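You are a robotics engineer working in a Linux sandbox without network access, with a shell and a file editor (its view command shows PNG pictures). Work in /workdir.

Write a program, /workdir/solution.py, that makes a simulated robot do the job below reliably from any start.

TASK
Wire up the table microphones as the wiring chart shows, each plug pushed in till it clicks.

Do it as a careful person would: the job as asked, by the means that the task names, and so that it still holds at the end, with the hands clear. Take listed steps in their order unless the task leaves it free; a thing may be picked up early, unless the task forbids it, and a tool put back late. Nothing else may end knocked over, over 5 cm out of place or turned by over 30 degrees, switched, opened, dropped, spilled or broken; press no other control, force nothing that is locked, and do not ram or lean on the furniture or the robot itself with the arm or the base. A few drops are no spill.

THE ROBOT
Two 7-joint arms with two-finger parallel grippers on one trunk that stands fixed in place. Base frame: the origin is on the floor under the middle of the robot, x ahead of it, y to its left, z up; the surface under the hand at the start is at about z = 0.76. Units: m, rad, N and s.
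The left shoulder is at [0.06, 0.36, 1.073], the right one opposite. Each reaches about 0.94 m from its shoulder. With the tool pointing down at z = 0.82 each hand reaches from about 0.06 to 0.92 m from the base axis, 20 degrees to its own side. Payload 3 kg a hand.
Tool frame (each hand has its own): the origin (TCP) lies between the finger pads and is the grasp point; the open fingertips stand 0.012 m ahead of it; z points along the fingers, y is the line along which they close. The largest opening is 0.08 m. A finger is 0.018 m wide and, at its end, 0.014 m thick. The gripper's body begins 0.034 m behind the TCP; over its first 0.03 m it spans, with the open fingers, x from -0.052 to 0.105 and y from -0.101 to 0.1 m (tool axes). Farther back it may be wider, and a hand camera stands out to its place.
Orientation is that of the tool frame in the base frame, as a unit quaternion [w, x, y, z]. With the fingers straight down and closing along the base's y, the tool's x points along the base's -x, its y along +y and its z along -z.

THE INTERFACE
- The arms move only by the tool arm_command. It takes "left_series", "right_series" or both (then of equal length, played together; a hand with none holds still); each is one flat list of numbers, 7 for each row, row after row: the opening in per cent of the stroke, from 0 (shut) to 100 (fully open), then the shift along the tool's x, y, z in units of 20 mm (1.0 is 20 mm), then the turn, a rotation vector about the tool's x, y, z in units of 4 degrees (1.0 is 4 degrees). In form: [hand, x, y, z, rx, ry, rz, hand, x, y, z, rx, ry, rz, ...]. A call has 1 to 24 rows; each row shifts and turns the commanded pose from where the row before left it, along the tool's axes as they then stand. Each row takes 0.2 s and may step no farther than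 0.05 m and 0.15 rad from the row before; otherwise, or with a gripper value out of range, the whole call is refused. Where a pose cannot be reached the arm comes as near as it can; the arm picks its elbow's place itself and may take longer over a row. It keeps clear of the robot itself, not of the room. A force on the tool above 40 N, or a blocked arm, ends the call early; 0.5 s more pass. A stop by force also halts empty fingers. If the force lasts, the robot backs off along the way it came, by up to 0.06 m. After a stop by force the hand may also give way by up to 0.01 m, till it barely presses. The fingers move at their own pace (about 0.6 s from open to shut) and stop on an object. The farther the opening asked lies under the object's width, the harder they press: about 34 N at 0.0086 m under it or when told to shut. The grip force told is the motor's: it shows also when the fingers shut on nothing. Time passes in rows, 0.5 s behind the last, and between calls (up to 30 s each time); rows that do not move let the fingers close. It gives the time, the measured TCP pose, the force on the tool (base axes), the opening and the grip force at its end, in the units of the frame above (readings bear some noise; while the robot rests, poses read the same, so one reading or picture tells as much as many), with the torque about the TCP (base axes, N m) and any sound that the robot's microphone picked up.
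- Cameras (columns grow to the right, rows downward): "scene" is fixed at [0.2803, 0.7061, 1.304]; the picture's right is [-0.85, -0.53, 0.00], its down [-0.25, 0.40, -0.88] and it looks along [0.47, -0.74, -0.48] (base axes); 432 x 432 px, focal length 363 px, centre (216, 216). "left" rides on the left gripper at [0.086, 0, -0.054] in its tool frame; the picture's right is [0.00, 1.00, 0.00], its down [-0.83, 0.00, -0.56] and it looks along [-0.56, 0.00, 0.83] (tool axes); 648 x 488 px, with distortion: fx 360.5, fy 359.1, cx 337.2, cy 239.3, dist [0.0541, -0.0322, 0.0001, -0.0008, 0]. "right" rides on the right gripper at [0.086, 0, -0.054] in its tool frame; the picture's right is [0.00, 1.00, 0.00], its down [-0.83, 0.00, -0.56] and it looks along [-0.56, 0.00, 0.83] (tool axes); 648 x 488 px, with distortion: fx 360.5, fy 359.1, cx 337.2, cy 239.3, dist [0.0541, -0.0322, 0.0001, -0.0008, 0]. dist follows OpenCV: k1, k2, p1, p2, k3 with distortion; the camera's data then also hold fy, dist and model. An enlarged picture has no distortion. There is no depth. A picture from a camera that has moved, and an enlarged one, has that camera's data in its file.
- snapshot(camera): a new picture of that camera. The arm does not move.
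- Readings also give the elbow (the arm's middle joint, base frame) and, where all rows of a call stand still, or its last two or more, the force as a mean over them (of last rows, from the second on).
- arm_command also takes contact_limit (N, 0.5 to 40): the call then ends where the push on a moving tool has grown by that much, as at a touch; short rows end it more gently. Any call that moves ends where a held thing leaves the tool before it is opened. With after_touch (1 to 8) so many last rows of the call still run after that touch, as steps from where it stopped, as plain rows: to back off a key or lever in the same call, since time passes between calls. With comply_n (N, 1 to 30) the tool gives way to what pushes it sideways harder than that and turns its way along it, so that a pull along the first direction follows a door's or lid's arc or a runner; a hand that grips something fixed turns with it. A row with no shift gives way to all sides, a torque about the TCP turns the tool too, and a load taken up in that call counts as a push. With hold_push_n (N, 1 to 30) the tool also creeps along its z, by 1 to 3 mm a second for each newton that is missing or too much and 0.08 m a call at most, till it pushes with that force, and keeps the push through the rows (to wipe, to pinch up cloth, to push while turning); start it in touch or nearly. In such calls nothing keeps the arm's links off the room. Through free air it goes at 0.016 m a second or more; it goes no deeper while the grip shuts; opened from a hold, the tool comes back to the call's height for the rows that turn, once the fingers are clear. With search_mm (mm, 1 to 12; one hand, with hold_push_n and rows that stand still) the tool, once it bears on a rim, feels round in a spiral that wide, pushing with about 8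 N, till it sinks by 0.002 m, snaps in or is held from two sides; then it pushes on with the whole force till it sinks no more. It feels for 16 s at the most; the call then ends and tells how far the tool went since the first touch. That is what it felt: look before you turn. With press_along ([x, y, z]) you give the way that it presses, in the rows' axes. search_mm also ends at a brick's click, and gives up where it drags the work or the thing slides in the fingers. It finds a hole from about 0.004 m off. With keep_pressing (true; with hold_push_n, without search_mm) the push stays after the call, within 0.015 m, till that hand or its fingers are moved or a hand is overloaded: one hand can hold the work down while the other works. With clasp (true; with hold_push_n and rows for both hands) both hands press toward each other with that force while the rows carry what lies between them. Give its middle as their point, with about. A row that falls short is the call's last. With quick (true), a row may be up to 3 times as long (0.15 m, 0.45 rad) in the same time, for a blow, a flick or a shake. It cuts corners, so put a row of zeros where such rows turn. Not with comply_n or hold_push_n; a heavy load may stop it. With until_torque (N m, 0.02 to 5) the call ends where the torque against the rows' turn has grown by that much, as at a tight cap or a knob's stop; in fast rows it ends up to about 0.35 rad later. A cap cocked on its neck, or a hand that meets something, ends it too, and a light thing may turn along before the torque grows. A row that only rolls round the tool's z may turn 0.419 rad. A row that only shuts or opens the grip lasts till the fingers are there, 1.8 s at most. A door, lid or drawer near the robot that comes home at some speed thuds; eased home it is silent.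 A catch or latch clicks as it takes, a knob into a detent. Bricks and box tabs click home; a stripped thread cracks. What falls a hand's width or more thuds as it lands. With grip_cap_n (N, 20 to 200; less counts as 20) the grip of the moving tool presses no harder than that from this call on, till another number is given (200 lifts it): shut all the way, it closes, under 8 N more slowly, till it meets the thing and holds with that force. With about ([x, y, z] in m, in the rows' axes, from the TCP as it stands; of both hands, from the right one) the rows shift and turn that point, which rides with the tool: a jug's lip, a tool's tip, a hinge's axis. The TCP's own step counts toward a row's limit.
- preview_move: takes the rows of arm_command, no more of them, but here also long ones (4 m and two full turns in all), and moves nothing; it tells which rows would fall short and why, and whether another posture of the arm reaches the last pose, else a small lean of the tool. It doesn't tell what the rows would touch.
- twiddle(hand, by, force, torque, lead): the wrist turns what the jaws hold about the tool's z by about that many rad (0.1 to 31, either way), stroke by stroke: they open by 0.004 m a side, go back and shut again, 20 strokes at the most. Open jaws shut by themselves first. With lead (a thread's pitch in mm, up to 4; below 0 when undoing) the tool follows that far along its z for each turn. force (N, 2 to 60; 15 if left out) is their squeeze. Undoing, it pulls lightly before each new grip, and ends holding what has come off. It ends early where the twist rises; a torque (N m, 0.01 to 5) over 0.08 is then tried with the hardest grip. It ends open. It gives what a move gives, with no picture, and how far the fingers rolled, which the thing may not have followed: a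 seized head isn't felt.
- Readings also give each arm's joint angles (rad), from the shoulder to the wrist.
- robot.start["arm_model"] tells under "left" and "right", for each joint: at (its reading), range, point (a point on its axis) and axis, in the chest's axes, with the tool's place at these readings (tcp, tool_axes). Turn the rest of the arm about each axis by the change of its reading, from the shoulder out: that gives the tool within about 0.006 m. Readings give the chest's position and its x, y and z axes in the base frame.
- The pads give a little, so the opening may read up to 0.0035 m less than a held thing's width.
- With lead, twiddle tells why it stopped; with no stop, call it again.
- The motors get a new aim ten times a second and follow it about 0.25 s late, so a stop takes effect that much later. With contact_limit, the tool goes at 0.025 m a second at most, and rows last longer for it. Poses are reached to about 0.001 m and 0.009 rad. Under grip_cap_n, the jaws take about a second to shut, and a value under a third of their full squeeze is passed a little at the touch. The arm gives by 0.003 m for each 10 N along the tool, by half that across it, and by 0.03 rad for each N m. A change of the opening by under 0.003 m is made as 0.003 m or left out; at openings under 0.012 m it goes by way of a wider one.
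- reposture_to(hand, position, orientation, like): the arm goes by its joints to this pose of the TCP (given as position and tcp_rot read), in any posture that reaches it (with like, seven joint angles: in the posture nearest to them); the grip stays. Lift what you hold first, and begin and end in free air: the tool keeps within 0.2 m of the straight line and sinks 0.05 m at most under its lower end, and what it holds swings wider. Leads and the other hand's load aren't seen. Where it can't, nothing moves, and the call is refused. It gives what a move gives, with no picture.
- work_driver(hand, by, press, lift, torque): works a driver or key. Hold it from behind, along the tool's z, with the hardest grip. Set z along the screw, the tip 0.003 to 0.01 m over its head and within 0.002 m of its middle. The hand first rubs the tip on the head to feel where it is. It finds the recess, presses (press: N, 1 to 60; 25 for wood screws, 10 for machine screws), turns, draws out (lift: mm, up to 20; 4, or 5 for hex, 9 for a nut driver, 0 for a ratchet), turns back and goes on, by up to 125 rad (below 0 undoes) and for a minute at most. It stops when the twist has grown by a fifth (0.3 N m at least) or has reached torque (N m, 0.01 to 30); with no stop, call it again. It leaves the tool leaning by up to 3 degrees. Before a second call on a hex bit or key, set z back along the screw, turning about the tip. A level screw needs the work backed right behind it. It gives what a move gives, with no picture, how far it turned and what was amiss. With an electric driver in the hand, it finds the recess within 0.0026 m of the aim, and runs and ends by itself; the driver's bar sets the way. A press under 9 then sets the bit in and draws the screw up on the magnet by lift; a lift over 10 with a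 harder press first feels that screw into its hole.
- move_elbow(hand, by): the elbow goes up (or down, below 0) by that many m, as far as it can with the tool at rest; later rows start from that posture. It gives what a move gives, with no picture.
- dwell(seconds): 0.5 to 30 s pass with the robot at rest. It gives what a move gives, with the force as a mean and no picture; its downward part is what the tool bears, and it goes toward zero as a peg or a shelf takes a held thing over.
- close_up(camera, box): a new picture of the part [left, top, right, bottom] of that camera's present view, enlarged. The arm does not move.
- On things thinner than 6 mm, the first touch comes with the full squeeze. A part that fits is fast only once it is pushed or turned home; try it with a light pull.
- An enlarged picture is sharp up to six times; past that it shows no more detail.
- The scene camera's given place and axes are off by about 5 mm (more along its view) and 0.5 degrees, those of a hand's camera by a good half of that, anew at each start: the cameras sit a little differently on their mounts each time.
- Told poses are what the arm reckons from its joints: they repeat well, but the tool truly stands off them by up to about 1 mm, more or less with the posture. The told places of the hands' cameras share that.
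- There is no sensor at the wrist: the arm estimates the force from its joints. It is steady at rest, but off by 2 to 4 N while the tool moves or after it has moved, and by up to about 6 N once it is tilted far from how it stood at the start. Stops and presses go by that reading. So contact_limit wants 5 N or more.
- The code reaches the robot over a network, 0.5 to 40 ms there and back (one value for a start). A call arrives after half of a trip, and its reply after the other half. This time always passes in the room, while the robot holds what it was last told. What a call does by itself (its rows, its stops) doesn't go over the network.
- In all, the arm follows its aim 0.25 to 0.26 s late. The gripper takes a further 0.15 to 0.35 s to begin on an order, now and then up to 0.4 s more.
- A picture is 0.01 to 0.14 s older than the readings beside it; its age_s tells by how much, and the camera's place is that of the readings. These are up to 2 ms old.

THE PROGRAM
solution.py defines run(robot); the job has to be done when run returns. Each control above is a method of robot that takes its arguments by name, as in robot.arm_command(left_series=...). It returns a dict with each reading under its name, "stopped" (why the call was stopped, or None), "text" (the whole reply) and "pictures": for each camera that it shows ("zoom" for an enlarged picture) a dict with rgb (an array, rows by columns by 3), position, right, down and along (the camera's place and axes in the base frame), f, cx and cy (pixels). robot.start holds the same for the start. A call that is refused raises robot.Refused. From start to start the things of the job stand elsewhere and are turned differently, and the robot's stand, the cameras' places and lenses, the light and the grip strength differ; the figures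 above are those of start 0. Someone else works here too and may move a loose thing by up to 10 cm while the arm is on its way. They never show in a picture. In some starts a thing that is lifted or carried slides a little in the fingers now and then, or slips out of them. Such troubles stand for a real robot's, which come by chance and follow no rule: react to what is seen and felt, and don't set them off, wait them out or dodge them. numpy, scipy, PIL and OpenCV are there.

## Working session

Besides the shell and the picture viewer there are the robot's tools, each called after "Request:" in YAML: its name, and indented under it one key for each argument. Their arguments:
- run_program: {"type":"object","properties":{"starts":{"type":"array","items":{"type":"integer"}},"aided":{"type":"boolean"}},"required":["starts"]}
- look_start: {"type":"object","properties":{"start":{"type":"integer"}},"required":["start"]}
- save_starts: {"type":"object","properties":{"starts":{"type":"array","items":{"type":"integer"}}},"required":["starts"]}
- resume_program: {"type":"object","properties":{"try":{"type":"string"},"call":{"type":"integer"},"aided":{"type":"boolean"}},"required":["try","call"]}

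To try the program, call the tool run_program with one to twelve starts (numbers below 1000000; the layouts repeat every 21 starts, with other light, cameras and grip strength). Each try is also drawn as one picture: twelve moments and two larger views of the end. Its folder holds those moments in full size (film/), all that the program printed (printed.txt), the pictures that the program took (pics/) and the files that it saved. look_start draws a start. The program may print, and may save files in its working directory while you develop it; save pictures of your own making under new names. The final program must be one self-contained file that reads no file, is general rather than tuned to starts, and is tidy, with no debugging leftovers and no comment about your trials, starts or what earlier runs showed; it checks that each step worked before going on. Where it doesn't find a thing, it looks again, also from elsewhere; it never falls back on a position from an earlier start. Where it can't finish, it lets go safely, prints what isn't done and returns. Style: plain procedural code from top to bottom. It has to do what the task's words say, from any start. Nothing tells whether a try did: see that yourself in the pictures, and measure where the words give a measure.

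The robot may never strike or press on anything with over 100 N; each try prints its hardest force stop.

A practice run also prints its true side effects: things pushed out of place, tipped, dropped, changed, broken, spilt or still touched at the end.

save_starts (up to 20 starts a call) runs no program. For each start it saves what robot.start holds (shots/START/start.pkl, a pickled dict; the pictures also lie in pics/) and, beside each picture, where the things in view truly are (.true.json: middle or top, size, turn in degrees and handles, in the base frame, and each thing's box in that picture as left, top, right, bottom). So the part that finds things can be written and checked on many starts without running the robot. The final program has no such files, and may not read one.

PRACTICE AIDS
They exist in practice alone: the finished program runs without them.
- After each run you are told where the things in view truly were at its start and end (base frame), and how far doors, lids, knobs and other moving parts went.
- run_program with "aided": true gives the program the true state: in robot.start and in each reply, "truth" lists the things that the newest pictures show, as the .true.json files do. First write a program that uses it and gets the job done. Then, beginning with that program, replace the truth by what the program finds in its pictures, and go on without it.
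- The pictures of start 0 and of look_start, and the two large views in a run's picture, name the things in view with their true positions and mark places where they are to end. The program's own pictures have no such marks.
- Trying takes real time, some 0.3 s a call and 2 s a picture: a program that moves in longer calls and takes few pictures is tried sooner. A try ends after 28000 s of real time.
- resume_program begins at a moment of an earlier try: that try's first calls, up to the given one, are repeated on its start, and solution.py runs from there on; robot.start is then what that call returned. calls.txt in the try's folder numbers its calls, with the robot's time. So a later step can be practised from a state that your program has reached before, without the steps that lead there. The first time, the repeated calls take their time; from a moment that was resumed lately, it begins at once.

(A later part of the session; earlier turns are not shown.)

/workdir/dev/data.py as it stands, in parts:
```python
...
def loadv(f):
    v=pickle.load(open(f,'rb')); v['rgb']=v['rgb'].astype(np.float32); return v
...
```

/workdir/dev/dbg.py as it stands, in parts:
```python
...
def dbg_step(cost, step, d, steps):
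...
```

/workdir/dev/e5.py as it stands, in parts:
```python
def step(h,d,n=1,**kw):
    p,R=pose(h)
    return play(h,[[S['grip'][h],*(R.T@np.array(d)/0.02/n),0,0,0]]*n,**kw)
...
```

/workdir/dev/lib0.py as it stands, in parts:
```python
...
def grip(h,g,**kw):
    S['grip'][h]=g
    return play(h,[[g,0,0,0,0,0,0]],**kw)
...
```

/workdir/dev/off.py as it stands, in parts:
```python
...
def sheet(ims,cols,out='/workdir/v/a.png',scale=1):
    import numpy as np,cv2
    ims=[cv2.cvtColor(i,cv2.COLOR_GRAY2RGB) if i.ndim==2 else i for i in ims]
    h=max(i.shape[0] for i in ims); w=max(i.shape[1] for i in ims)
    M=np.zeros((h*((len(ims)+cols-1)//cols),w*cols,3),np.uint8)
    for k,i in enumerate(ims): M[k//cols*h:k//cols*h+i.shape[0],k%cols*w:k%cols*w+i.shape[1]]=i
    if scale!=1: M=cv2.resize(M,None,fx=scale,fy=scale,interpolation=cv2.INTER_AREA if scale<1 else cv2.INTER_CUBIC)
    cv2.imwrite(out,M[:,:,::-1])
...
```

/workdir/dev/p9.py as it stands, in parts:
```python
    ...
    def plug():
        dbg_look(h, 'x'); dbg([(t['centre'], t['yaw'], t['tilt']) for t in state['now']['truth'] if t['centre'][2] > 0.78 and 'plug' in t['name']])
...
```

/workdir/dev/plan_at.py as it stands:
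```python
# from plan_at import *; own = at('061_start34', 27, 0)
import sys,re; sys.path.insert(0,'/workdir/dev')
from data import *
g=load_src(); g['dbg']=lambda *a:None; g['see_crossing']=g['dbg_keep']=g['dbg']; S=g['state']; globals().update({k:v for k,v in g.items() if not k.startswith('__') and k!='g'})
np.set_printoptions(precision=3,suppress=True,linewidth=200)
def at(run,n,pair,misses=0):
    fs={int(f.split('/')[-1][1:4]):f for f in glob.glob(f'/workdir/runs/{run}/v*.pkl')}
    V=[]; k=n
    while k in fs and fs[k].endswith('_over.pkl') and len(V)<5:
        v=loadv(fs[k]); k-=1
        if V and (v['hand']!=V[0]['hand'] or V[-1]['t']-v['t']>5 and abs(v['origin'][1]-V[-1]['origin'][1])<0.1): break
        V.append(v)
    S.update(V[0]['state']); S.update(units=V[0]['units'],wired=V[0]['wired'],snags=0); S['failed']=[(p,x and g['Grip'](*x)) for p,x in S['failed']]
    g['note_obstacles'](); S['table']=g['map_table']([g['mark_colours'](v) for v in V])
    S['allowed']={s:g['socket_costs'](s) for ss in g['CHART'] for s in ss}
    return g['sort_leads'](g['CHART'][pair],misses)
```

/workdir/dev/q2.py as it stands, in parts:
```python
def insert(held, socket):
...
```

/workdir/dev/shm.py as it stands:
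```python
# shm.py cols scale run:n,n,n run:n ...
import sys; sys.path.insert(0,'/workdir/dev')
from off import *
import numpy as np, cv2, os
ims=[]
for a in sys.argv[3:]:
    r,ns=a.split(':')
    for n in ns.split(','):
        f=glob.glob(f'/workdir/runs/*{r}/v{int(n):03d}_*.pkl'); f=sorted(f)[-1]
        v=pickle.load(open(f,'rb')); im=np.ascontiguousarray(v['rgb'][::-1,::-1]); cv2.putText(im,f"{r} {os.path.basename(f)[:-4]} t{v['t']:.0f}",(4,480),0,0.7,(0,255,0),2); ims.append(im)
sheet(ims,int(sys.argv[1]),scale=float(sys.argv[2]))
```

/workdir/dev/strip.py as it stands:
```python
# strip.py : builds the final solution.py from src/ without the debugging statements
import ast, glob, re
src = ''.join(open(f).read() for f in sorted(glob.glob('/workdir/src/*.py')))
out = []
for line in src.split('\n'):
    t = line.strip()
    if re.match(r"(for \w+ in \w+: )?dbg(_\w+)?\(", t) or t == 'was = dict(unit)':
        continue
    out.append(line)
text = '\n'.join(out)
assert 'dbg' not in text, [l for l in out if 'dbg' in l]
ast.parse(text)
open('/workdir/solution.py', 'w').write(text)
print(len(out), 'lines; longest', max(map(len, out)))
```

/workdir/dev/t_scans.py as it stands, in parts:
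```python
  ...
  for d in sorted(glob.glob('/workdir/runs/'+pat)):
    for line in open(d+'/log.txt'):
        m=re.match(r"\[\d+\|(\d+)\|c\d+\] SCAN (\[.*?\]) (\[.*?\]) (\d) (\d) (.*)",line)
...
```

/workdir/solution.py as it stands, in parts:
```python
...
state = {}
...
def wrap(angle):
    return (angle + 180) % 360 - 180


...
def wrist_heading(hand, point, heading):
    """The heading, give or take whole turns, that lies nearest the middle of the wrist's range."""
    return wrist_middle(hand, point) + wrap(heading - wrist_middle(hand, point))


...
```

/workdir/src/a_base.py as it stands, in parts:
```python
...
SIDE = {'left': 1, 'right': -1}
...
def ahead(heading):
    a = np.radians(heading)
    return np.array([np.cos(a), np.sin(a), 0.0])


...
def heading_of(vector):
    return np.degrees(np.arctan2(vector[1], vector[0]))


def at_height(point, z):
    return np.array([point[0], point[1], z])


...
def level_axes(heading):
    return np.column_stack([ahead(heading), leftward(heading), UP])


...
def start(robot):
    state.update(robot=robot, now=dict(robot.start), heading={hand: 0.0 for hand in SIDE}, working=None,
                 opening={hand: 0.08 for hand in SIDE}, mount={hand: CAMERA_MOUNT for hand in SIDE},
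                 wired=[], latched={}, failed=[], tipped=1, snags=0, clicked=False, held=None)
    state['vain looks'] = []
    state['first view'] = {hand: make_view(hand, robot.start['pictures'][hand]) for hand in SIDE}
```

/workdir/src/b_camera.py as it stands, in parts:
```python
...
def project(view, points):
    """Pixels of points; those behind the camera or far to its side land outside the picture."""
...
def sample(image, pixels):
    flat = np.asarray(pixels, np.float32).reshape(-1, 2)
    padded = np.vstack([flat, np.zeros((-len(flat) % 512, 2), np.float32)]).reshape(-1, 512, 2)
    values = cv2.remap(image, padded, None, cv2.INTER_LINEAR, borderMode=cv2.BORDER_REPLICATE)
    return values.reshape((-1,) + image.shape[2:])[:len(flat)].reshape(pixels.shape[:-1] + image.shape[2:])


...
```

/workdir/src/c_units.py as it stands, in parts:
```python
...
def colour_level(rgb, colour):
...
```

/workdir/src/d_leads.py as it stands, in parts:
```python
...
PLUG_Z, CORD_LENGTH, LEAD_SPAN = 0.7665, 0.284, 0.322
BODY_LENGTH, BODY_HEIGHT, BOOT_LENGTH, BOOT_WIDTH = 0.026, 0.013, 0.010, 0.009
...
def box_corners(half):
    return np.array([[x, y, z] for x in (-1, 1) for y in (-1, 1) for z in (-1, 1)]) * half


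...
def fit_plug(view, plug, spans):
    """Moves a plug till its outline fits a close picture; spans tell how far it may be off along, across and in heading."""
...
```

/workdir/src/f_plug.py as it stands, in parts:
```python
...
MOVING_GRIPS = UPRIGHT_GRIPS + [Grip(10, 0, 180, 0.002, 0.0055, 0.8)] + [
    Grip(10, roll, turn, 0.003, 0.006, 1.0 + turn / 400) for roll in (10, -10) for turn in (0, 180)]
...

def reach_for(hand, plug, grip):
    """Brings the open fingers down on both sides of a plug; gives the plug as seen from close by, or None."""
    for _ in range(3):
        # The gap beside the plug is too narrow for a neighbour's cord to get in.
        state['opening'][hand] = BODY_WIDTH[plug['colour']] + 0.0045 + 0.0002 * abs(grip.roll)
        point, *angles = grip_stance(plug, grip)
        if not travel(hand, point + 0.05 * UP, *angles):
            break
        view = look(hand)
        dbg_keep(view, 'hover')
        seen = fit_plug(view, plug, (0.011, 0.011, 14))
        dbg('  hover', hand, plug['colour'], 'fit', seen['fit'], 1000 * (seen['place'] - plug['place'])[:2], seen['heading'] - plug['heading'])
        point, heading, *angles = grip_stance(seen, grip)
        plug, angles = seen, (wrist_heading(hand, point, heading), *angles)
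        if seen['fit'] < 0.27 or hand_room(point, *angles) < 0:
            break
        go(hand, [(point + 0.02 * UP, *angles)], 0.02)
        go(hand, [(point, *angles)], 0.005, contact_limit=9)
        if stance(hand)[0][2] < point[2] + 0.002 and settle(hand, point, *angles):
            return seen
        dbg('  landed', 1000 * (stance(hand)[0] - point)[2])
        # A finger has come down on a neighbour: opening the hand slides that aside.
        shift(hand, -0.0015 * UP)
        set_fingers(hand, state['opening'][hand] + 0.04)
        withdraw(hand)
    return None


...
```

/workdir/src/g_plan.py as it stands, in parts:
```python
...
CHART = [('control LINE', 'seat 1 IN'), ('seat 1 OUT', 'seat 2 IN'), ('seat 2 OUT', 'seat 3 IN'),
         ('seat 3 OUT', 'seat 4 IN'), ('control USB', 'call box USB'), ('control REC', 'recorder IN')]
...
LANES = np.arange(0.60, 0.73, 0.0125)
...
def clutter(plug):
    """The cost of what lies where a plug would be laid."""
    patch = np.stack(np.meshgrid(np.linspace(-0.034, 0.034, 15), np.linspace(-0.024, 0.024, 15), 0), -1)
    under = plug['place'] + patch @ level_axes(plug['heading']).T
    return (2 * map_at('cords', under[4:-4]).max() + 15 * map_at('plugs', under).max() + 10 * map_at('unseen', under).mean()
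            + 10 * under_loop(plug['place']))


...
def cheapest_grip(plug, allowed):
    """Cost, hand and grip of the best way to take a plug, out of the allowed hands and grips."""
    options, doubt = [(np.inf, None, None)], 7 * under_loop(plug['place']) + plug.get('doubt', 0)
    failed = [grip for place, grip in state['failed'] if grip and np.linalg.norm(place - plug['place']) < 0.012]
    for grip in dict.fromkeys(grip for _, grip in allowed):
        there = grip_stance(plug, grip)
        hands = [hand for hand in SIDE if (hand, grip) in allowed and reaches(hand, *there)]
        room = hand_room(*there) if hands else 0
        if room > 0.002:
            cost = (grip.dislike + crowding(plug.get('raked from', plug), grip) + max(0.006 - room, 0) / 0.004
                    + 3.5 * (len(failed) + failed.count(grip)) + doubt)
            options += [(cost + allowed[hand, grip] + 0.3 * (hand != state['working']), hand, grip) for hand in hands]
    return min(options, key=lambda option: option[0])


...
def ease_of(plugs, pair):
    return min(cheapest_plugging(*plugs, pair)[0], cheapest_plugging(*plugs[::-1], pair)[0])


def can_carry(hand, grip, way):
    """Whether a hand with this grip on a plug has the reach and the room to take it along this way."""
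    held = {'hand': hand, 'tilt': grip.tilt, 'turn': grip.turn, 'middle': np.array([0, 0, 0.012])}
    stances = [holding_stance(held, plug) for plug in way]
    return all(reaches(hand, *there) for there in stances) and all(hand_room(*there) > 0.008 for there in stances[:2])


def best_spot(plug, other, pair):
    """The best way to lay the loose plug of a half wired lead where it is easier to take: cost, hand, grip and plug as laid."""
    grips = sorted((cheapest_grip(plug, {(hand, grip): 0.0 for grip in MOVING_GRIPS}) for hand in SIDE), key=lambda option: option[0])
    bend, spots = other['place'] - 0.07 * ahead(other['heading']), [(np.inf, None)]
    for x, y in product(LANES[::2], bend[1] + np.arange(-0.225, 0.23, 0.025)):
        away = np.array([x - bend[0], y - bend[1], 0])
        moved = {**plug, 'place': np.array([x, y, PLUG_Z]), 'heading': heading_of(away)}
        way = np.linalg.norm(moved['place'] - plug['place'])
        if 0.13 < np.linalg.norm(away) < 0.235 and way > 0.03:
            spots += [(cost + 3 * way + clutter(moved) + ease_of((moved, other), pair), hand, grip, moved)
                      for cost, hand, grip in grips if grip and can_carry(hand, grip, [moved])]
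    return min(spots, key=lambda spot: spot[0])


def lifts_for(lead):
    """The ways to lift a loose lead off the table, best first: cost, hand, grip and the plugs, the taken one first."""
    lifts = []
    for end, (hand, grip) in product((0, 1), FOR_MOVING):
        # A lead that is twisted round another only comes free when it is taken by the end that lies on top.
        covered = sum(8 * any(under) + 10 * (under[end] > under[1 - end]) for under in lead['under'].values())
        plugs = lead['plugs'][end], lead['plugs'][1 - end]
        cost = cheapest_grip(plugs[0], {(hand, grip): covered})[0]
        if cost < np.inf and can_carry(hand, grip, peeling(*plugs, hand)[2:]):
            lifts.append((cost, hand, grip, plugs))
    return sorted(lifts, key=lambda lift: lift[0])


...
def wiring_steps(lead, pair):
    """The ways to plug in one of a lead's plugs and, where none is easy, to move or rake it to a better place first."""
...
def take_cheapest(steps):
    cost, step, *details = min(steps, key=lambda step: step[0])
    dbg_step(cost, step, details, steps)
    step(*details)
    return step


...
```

View /workdir/v/b.png

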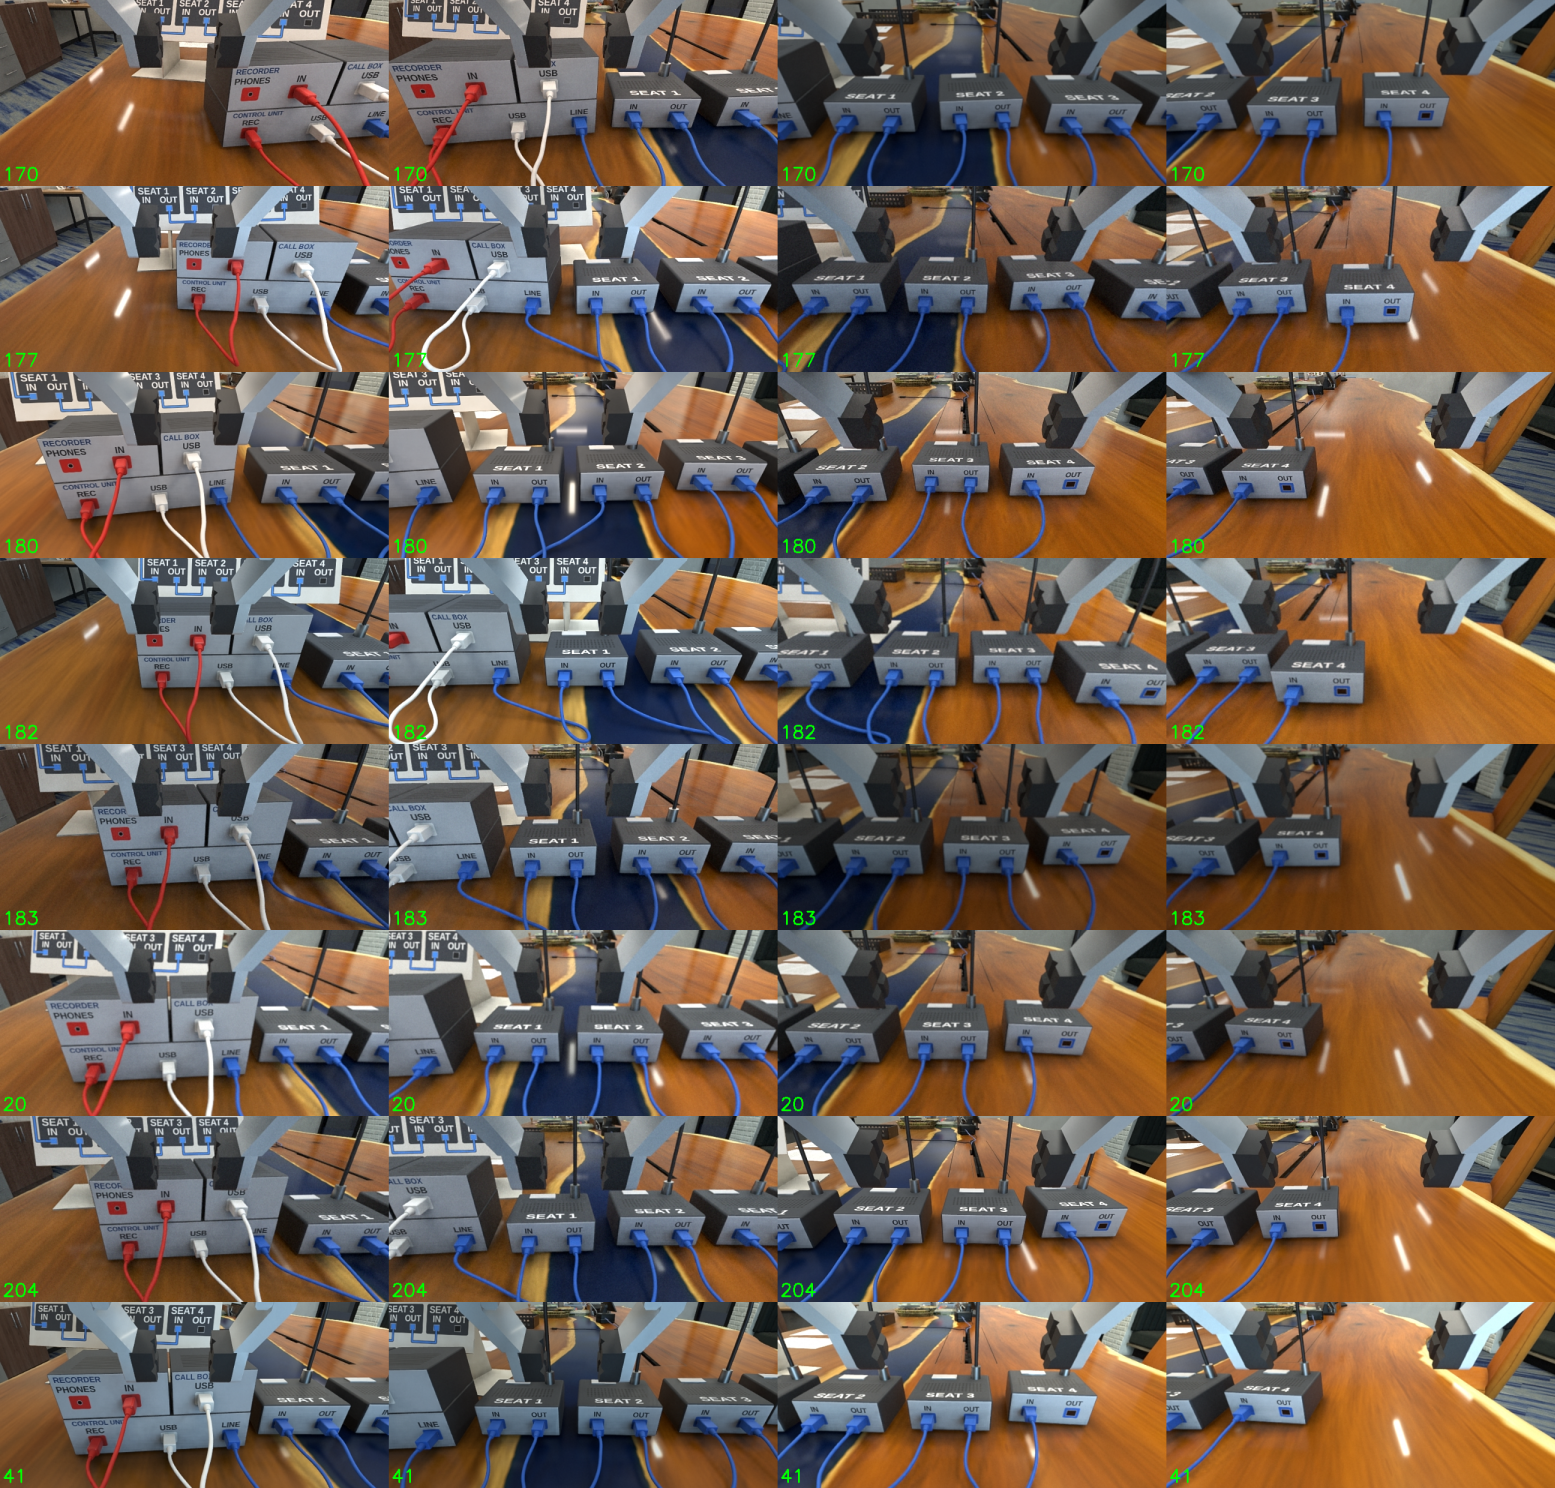

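View /workdir/v/a.png

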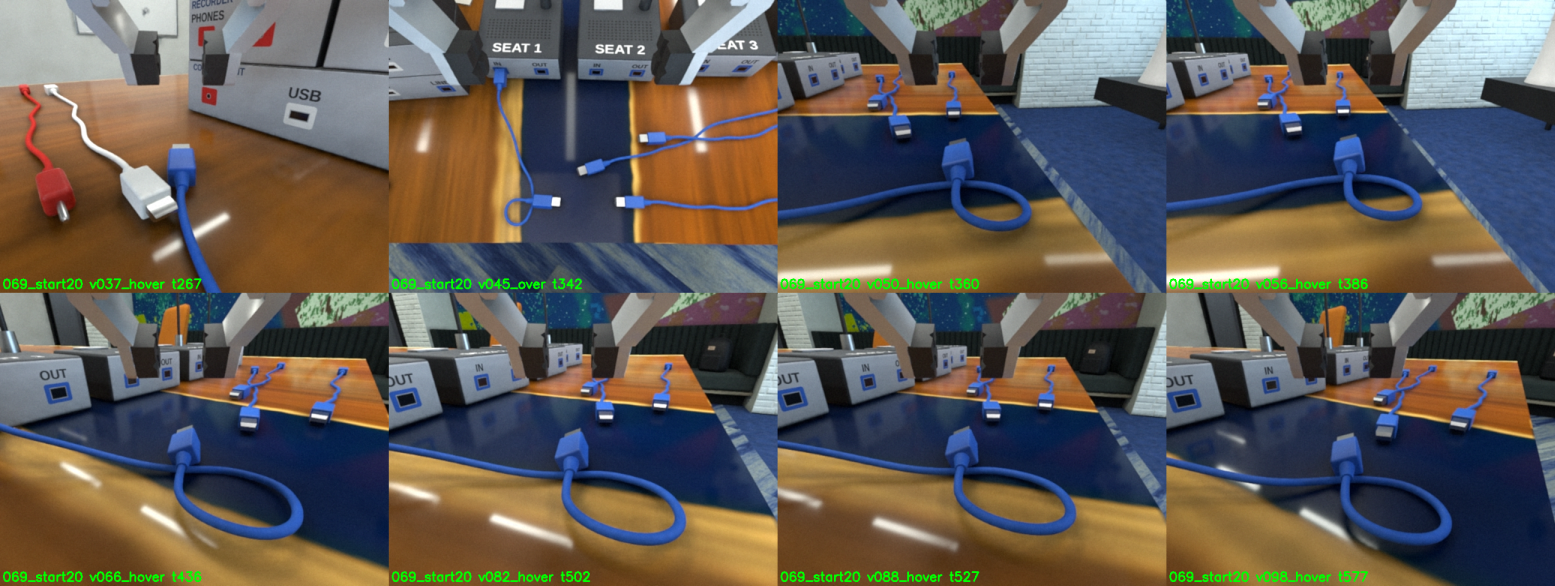

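```bash
cd /workdir && cat > dev/t_h2.py <<'EOF'
import sys; sys.path.insert(0,'/workdir/dev')
from plan_at import *
ims=[]
for run,n,pl,h in (('069_start20',50,(0.60,0.04),-92),('069_start20',82,(0.65,0.06),-68),('069_start20',98,(0.65,0.04),-55)):
    v=loadv(f'/workdir/runs/{run}/v{n:03d}_hover.pkl')
    p={'colour':'blue','place':at_height(pl,PLUG_Z),'heading':h}
    s=fit_plug(v,p,(0.011,0.011,14)); lv=colour_level(v['rgb'],'blue'); c=project(v,s['place']).astype(int)
    ch=np.random.default_rng(0); near=sample(lv,project(v,s['place']+ch.uniform(-0.012,0.012,(400,3))*[1,1,0])); wide=sample(lv,project(v,s['place']+ch.uniform(-0.03,0.03,(400,3))*[1,1,0]))
    print(n,round(s['fit'],2),np.percentile(near,[10,25,50,85]).round(),np.percentile(wide,[10,25,50,85]).round())
    im=v['rgb'].astype(np.uint8).copy(); P=project(v,s['place']+box_corners(np.array([BODY_LENGTH,0.016,BODY_HEIGHT])/2)@level_axes(s['heading']).T)
    l3=np.repeat(np.clip(lv*2.5,0,255).astype(np.uint8)[...,None],3,2)
    for i in (im,l3):
        cv2.polylines(i,[cv2.convexHull(P.astype(np.int32))],True,(0,255,0),1); ims.append(cv2.resize(i[c[1]-70:c[1]+70,c[0]-70:c[0]+70][::-1,::-1],None,fx=2,fy=2))
sheet(ims,6,scale=0.9)
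EOF
python3 dev/t_h2.py; grep -h "hover.*blue fit" runs/06[1-9]*/log.txt | awk '{print int($6*20)/20}' | sort -n | uniq -c | tr '\n' ';'; echo; grep -H "STEP move" runs/06[1-9]*/log.txt | sed 's/ of .*//; s/runs\///; s/\/log.txt//' | cut -c1-120
```

```text
50 0.23 [33. 65. 78. 98.] [33. 38. 43. 89.]
82 0.19 [ 39.  71.  92. 107.] [ 23.  35.  48. 101.]
98 0.27 [23. 62. 75. 87.] [19. 25. 32. 76.]
      2 0;      2 0.1;     17 0.15;     17 0.2;     11 0.25;      3 0.3;      8 0.35;     22 0.4;     62 0.45;     96 0.5;    225 0.55;     63 0.6;      4 0.65;
068_start162:[865|129|c591]  STEP move c15 0.74,-0.03,-66 L10r > 0.60,0.13,-136
068_start162:[955|156|c663]  STEP move c16 0.74,-0.04,-113 L10r > 0.70,0.46,91
069_start20:[304|43|c185]  STEP move c13 0.67,0.30,54 L20 > 0.60,0.04,-147
```

View /workdir/v/a.png

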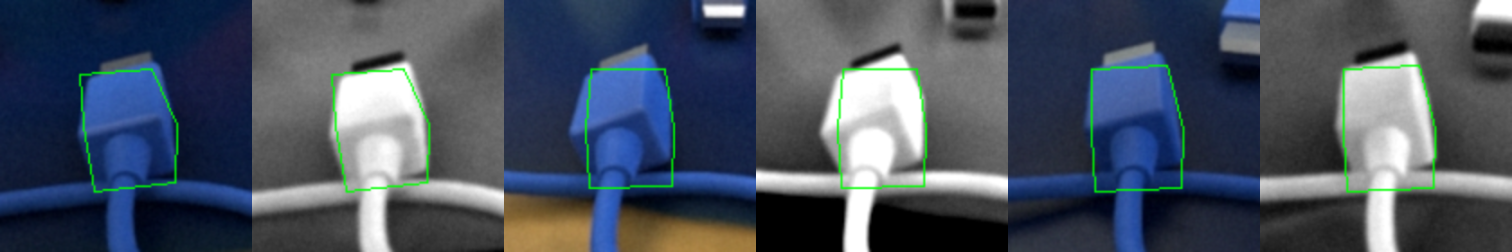

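```bash
cd /workdir && python3 dev/shm.py 4 0.6 069_start20:37,38,39,44 069_start170:64,65,66,73; awk -F'[][|]' '$2>260 && $2<300' runs/069_start20/log.txt | cut -c1-250;  awk -F'[][|]' '$2>535 && $2<625' runs/069_start170/log.txt | cut -c1-250 | head -24
```

```text
[264|36|c154]   socket control LINE left moved [-0.951, -0.069] turned 0.25
[267|37|c156]   hover left blue fit 0.511 [-1.8, -1.9] 1.5
[270|37|c158]    stopped left stopped in row 4 (left hand): the force on the tool changed by as much as was asked; the commanded pose now lies on the row's line, as far along as th [[0.658, 0.285, 0.788], 56.2, 30.0, 0.447]
[270|37|c158]   landed 8.8
[273|37|c161]   UNWIND left [1.1, 0.548, -0.901, 2.2, -0.182, 0.463, 1.4] [[0.656, 0.285, 0.898], 56.2, 30.0, 0.395]
[282|38|c165]   hover left blue fit 0.544 [0.502, 0.628] -0.064
[285|38|c167]    stopped left stopped in row 4 (left hand): the force on the tool changed by as much as was asked; the commanded pose now lies on the row's line, as far along as th [[0.659, 0.285, 0.787], 56.1, 30.0, 0.147]
[285|38|c167]   landed 8.6
[291|39|c172]   hover left blue fit 0.528 [-0.569, -1.3] 0.193
[293|39|c174]    stopped left stopped in row 4 (left hand): the force on the tool changed by as much as was asked; the commanded pose now lies on the row's line, as far along as th [[0.658, 0.283, 0.788], 56.0, 29.9, -0.282]
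[293|39|c174]   landed 9.0
[539|63|c304]   socket seat 2 IN right moved [-1.8, -1.3] turned 2.0
[544|64|c306]   hover right blue fit 0.579 [-0.634, 1.6] -1.4
[546|64|c308]    stopped right stopped in row 5 (right hand): the force on the tool changed by as much as was asked; the commanded pose now lies on the row's line, as far along as t [[0.632, -0.378, 0.788], -91.2, 20.0, 0.052]
[546|64|c308]   landed 7.7
[550|64|c311]   UNWIND right [1.0, 0.578, -0.99, 2.1, 0.194, 0.724, 1.5] [[0.632, -0.378, 0.899], -91.2, 20.0, 0.052]
[560|65|c315]   hover right blue fit 0.567 [-0.045, 0.543] 0.058
[563|65|c317]    stopped right stopped in row 5 (right hand): the force on the tool changed by as much as was asked; the commanded pose now lies on the row's line, as far along as t [[0.632, -0.377, 0.788], -91.3, 20.0, -0.267]
[563|65|c317]   landed 7.9
[569|66|c322]   hover right blue fit 0.577 [-0.255, -0.317] -0.069
[572|66|c324]    stopped right stopped in row 4 (right hand): the force on the tool changed by as much as was asked; the commanded pose now lies on the row's line, as far along as t [[0.631, -0.377, 0.788], -91.3, 20.2, -0.092]
[572|66|c324]   landed 7.7
[587|71|c337] SCAN ['seat 1 OUT', 'seat 2 IN'] ['seat 1 OUT'] 2 2 [[3, 33, 0], [2, 34, 0], [3, 33, 0]]
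[587|71|c337]  STEP S2 IN R10 c10 @0.63,-0.38,-90 of [[10.3, 'g_up'], [11.8, 'rake'], [15.8, 'plug']]
[595|72|c339]   socket seat 2 IN right moved [0.47, 0.357] turned 0.0
[600|73|c341]   hover right blue fit 0.596 [-0.729, 1.9] -1.2
[603|73|c343]    stopped right stopped in row 5 (right hand): the force on the tool changed by as much as was asked; the commanded pose now lies on the row's line, as far along as t [[0.632, -0.378, 0.787], -91.2, 10.1, -0.135]
[603|73|c343]   landed 7.9
[609|74|c348]   hover right blue fit 0.59 [0.264, -0.247] -0.118
[615|74|c354]   gripped 0.0152 [-1.3, -0.0, 13.6] [[0.632, -0.379, 0.78], -91.5, 9.9, 0.126] [0.8, -0.6, 2.2]
[616|74|c355]   carry way 0 0.0297
```

View /workdir/v/a.png

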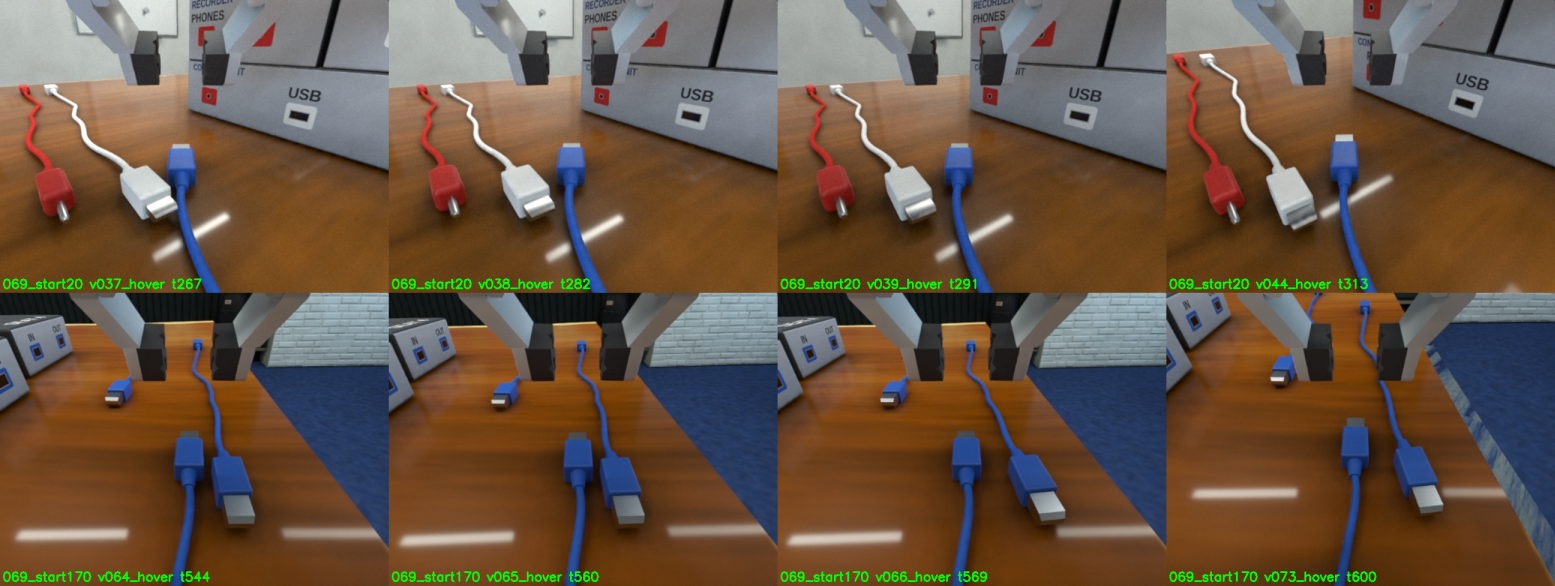

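```bash
cd /workdir && cp -r src old/src12 && python3 - <<'EOF'
def sub(f, a, b):
    s = open(f).read(); assert s.count(a) == 1, (f, a, s.count(a)); open(f, 'w').write(s.replace(a, b))
sub('src/f_plug.py', '''def reach_for(hand, plug, grip):''', '''def failed_grips(plug):
    return [grip for place, grip in state['failed'] if grip and np.linalg.norm(place - plug['place']) < 0.012]


def reach_for(hand, plug, grip):''')
sub('src/f_plug.py', '''    """Brings the open fingers down on both sides of a plug; gives the plug as seen from close by, or None."""
''', '''    """Brings the open fingers down on both sides of a plug; gives the plug as seen from close by, or None."""
    # A plug that lies askew fits its outline poorly, so less is asked of one that was left before.
    least_fit = 0.17 if failed_grips(plug) else 0.27
''')
sub('src/f_plug.py', "if seen['fit'] < 0.27 or", "if seen['fit'] < least_fit or")
sub('src/g_plan.py', '''    failed = [grip for place, grip in state['failed'] if grip and np.linalg.norm(place - plug['place']) < 0.012]
''', '''    failed = failed_grips(plug)
''')
sub('src/g_plan.py', '''def best_spot(plug, other, pair):''', '''def curls(hand, grip, way, other):
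    """Whether the wrist would turn the long way round as it moves a half wired lead's plug, and so curl the cord."""
    turn = np.diff([wrist_heading(hand, plug['place'], plug['heading'] + grip.turn) for plug in way])
    return abs(turn - np.diff([wrap(plug['heading'] - other['heading'] - 180) for plug in way])).max() > 180


def best_spot(plug, other, pair):''')
sub('src/g_plan.py', '''                      for cost, hand, grip in grips if grip and can_carry(hand, grip, [moved])]''',
'''                      for cost, hand, grip in grips
                      if grip and can_carry(hand, grip, [moved]) and not curls(hand, grip, [plug, moved], other)]''')
EOF
cat > dev/t_tw4.py <<'EOF'
import sys; sys.path.insert(0,'/workdir/dev')
from plan_at import *
own=at('069_start20',43,0)
for s in wiring_steps(own,CHART[0]): print(round(s[0],1),s[1].__name__,(s[-1]['place'],s[-1]['heading'],s[2+1],s[2+2]) if s[1] is move_plug else '')
EOF
python3 dev/t_tw4.py; python3 dev/strip.py
cat > dev/lint.py <<'EOF'
import ast,re,collections
src=open('/workdir/solution.py').read(); t=ast.parse(src)
names=collections.Counter(n.id for n in ast.walk(t) if isinstance(n,ast.Name) and isinstance(n.ctx,ast.Load))
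for n in t.body:
    if isinstance(n,ast.FunctionDef):
        if not names[n.name] and n.name!='run': print('unused function',n.name)
        loads={m.id for m in ast.walk(n) if isinstance(m,ast.Name) and isinstance(m.ctx,ast.Load)}
        for m in ast.walk(n):
            if isinstance(m,ast.Name) and isinstance(m.ctx,ast.Store) and m.id not in loads and m.id!='_': print('unused local',n.name,m.id)
            if isinstance(m,ast.arg) and m.arg not in loads: print('unused arg',n.name,m.arg)
    elif isinstance(n,ast.Assign):
        for m in ast.walk(n.targets[0]):
            if isinstance(m,ast.Name) and not names[m.id]: print('unused global',m.id)
    elif isinstance(n,(ast.Import,ast.ImportFrom)):
        for a in n.names:
            if not names[a.asname or a.name]: print('unused import',a.name)
import builtins
defined=set(dir(builtins))|{m.id for m in ast.walk(t) if isinstance(m,ast.Name) and isinstance(m.ctx,ast.Store)}|{m.arg for m in ast.walk(t) if isinstance(m,ast.arg)}|{m.name for m in ast.walk(t) if isinstance(m,(ast.FunctionDef,ast.ExceptHandler))}|{a.asname or a.name for m in ast.walk(t) if isinstance(m,(ast.Import,ast.ImportFrom)) for a in m.names}
print('undefined',set(names)-defined)
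print('state keys',sorted(collections.Counter(re.findall(r"state\['([\w ]+)'\]",src)).items(),key=lambda x:x[1])[:8])
L=src.split('\n'); print(collections.Counter(len(l)//10*10 for l in L if len(l)>=110))
for i,l in enumerate(L):
    if len(l)>130: print(i+1,len(l),l.strip()[:70])
EOF
python3 dev/lint.py; python3 - <<'EOF'
import cv2,glob
f=sorted(glob.glob('/workdir/runs/069_start20/film/*'))[0]; print(f); im=cv2.imread(f); print(im.shape)
h,w=im.shape[:2]; cv2.imwrite('/workdir/v/a.png',cv2.resize(im[int(.28*h):int(.68*h),0:int(.45*w)],None,fx=3.5*432/h,fy=3.5*432/h,interpolation=cv2.INTER_CUBIC))
EOF
```

```text
12.9 plug_up 
15.5 rake 
1730 lines; longest 144
unused arg wiring_steps plugs
unused local take_cheapest cost
undefined set()
state keys [('robot', 2), ('first view', 2), ('obstacles', 2), ('tipped', 2), ('vain looks', 3), ('mount', 3), ('snags', 3), ('allowed', 3)]
Counter({110: 67, 120: 43, 130: 18, 140: 2})
231 131 [(PAD_REAR_X, s * (half + PAD_DEPTH), PAD_TOP_Z + 0.002), (PAD_REAR_X 
617 136 """The likeliest further lead of which only one plug shows; the other 
621 139 if plug['place'][0] < TABLE_EDGE_X + 0.02 or not socket and any(np.hyp
698 133 [(x, y, z) for x in (-0.009, 0.009) for y, z in ((-0.045, -0.025), (-0
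700 144 (-0.03, -0.07), (-0.017, -0.034), (-0.006, -0.034), (0.006, -0.034), (
1178 135 return {**plug, 'place': plug['place'] + axes @ [along, mouth - np.cli
1368 138 cost += (25 * max(0.24 - span, 0) + 40 * shove + 4 * max(span - 0.28, 
1393 134 grips = sorted((cheapest_grip(plug, {(hand, grip): 0.0 for grip in MOV
1464 139 if (not hands or end[0] < min(TABLE_EDGE_X + 0.06, begin[0]) or min(ha
1467 138 moved = {**plug, 'place': plug['place'] + (length - 0.016) * np.clip(1
1473 134 cost = (then + 20 * length + 10 * abs(far - 0.06) + 3 * map_at('plugs'
1490 136 cost, hand, grip = cheapest_grip(plug, {way: 4 - 50 * aside + clutter(
1496 138 """The ways to lay a loose lead in a free lane, out of the way of the 
1516 135 """The ways to get a lead back whose plug hangs over the table's edge:
1529 136 """The ways to get a hanging lead back, or else to take a later lead f
1535 132 step[1] is not move_lead or step[2] != hand_for(lead['pair']) or overl
1697 141 return pair[1] in STACK_SOCKETS and any(lower in STACK_SOCKETS and low
/workdir/runs/069_start20/film/00_0s.png
(400, 640, 3)
```

View /workdir/v/a.png

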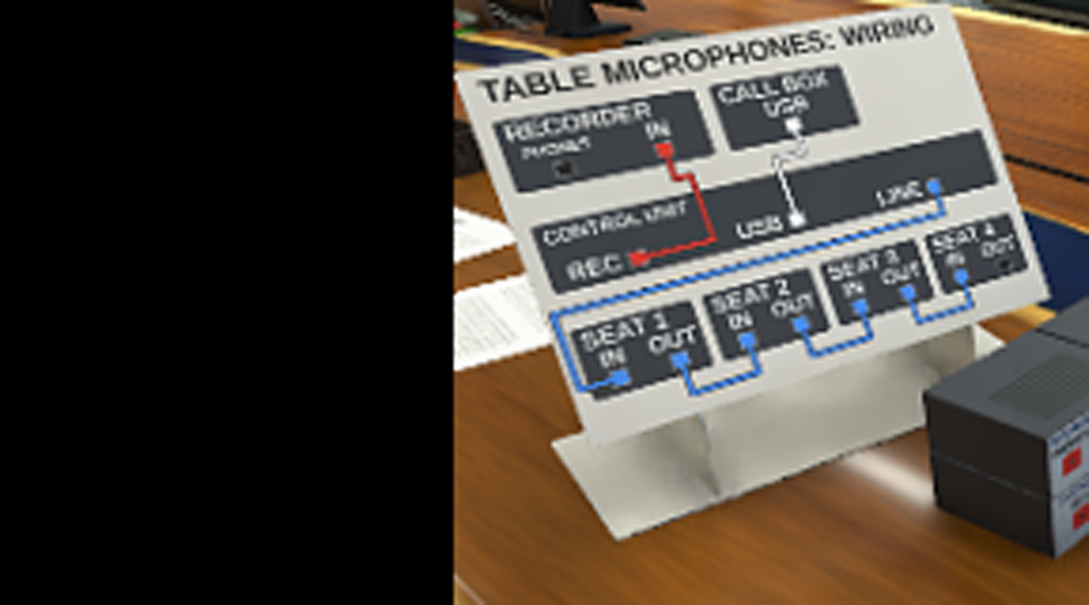

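```bash
cd /workdir && python3 - <<'EOF'
def sub(f, a, b):
    s = open(f).read(); assert s.count(a) == 1, (f, a, s.count(a)); open(f, 'w').write(s.replace(a, b))
s = open('src/g_plan.py').read()
a = s.index('def best_spot'); b = s.index('def lifts_for')
s = s[:a] + '''def best_spot(plug, other, pair):
    """The best way to lay the loose plug of a half wired lead where it is easier to take: cost, hand, grip, plug."""
    grips = [cheapest_grip(plug, {(hand, grip): 0.0 for grip in MOVING_GRIPS if grip.turn == turn})
             for hand, turn in product(SIDE, (0, 180))]
    bend, spots = other['place'] - 0.07 * ahead(other['heading']), [(np.inf, None)]
    for x, y in product(LANES[::2], bend[1] + np.arange(-0.225, 0.23, 0.025)):
        away = np.array([x - bend[0], y - bend[1], 0])
        moved = {**plug, 'place': np.array([x, y, PLUG_Z]), 'heading': heading_of(away)}
        way = np.linalg.norm(moved['place'] - plug['place'])
        if 0.13 < np.linalg.norm(away) < 0.235 and way > 0.03:
            there = 3 * way + clutter(moved) + ease_of((moved, other), pair)
            spots += [(cost + there, hand, grip, moved) for cost, hand, grip in grips
                      if grip and can_carry(hand, grip, [moved]) and not curls(hand, grip, [plug, moved], other)]
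    return min(spots, key=lambda spot: spot[0])


''' + s[b:]
open('src/g_plan.py', 'w').write(s)
sub('src/g_plan.py', '''    cost, step, *details = min(steps, key=lambda step: step[0])
    dbg_step(cost, step, details, steps)
''', '''    _, step, *details = min(steps, key=lambda step: step[0])
    dbg_step(_, step, details, steps)
''')
EOF
cat > dev/wrap.py <<'EOF'
import ast,glob,io,tokenize,re
LIM=120
def wrap_file(f):
    src=open(f).read(); before=ast.dump(ast.parse(src)); left=[]; skip=set()
    while True:
        L=src.split('\n'); todo=[i for i,l in enumerate(L) if len(l)>LIM and l not in skip and 'dbg' not in l]
        if not todo: break
        i=todo[0]; stack=[]; cands=[]; prev=None
        for t in tokenize.generate_tokens(io.StringIO(src).readline):
            if t.start[0]==i+1 and stack and prev and prev.end[0]==i+1 and t.type not in (tokenize.NL,tokenize.NEWLINE):
                kind={'for':0,'if':1,'or':1.5,'and':2,'else':2,'+':2.5,'-':2.7}.get(t.string) if L[i][t.start[1]-1]==' ' and prev.string not in ',=' else None
                if prev.string==',' and t.string not in ')]}': kind=2
                r,c=stack[-1]; ind=c+1 if L[r-1][c+1:].strip() else len(L[i])-len(L[i].lstrip())
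                if kind is not None and t.start[1]-1<=LIM and ind+len(L[i])-t.start[1]<=LIM:
                    cands.append((len(stack)*4+kind+abs(t.start[1]-95)/60+max(ind-40,0)/10,t.start[1],ind))
            if t.type==tokenize.OP and t.string in '([{': stack.append(t.start)
            if t.type==tokenize.OP and t.string in ')]}': stack.pop()
            prev=t
            if t.start[0]>i+1: break
        if not cands or min(cands)[2]>52: skip.add(L[i]); left.append(L[i]); continue
        _,c,ind=min(cands); L[i:i+1]=[L[i][:c].rstrip(),' '*ind+L[i][c:]]; src='\n'.join(L); print('W',L[i][-50:],'\n ',L[i+1].strip()[:40],ind) if 0 else None
    assert ast.dump(ast.parse(src))==before
    open(f,'w').write(src)
    for l in left: print(f[-11:-3],l)
for f in sorted(glob.glob('/workdir/src/*.py')): wrap_file(f)
EOF
cp -r src old/src13; python3 dev/wrap.py; python3 dev/t_tw4.py
```

```text
c/a_base     """Moves a hand through stances, slowly where it goes down among things; with no roll given, the fingertips are level."""
/d_leads     """The likeliest ways of the cord that leaves a plug: for each length near a cord's, points, last headings and costs."""
/d_leads     Each has its two plugs, its cord's points from the first to the second, and by how much this pairing beats any other.
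/d_leads     """The likeliest further lead of which only one plug shows; the other one is taken to be where its cord ends or leaves the table."""
/d_leads         if plug['place'][0] < TABLE_EDGE_X + 0.02 or not socket and any(np.hypot(*(place - plug['place'])[:2]) < 0.018 for place in known):
/d_leads     """For each end of a lead, whether it is the lower one where it first meets another; a twisted pair changes places."""
/d_leads     """Moves a plug till its outline fits a close picture; spans tell how far it may be off along, across and in heading."""
/e_moves     """Looks along the units and strikes the sockets that show empty off the wired ones; gives those whose plugs show."""
c/f_plug     heading, tilt = plug['heading'] + held['turn'], held['tilt'] + plug.get('nose up', 0) * np.cos(np.radians(held['turn']))
c/f_plug     """The way of a plug as its lead is peeled off the table till it hangs free; with a hand given, within its easy reach.
c/f_plug     """Feels the held plug's tip into a socket, and pushes on if that is in the heavy stack; tells whether it went in."""
c/f_plug     """Draws the fingers back and brings them forward briskly; the lagging arm turns back a centimetre short of its aim."""
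c/f_plug     """Looks at a plug that stands in a seat; gives it as if it stood straight and how far its tail is left of that, or None."""
c/g_plan     """How much farther toward their own pair of sockets these plugs have to lie for another pair's cord to hang clear of them."""
c/g_plan     """How to draw a cord aside with shut fingers, so that this plug of it comes to lie better: cost, hand, begin and end."""
c/g_plan     """The ways to undo a twist of two leads, if there is one: the end of this one that lies on top is laid across the other."""
c/g_plan     """The ways to lay a loose lead in a free lane, out of the way of the pairs that come before its own, or to make it ready for that."""
c/g_plan     """The ways to get a lead back whose plug hangs over the table's edge: by a lift or, if it is wired, by a long stroke across it."""
c/g_plan     """The ways to get a hanging lead back, or else to take a later lead from where a pair's cord will hang or from that pair's lead."""
c/g_plan         # A lift has to bring the lead nearer to its own sockets, unless it is the other hand's, which passes the lead over.
12.9 plug_up 
15.5 rake 
```

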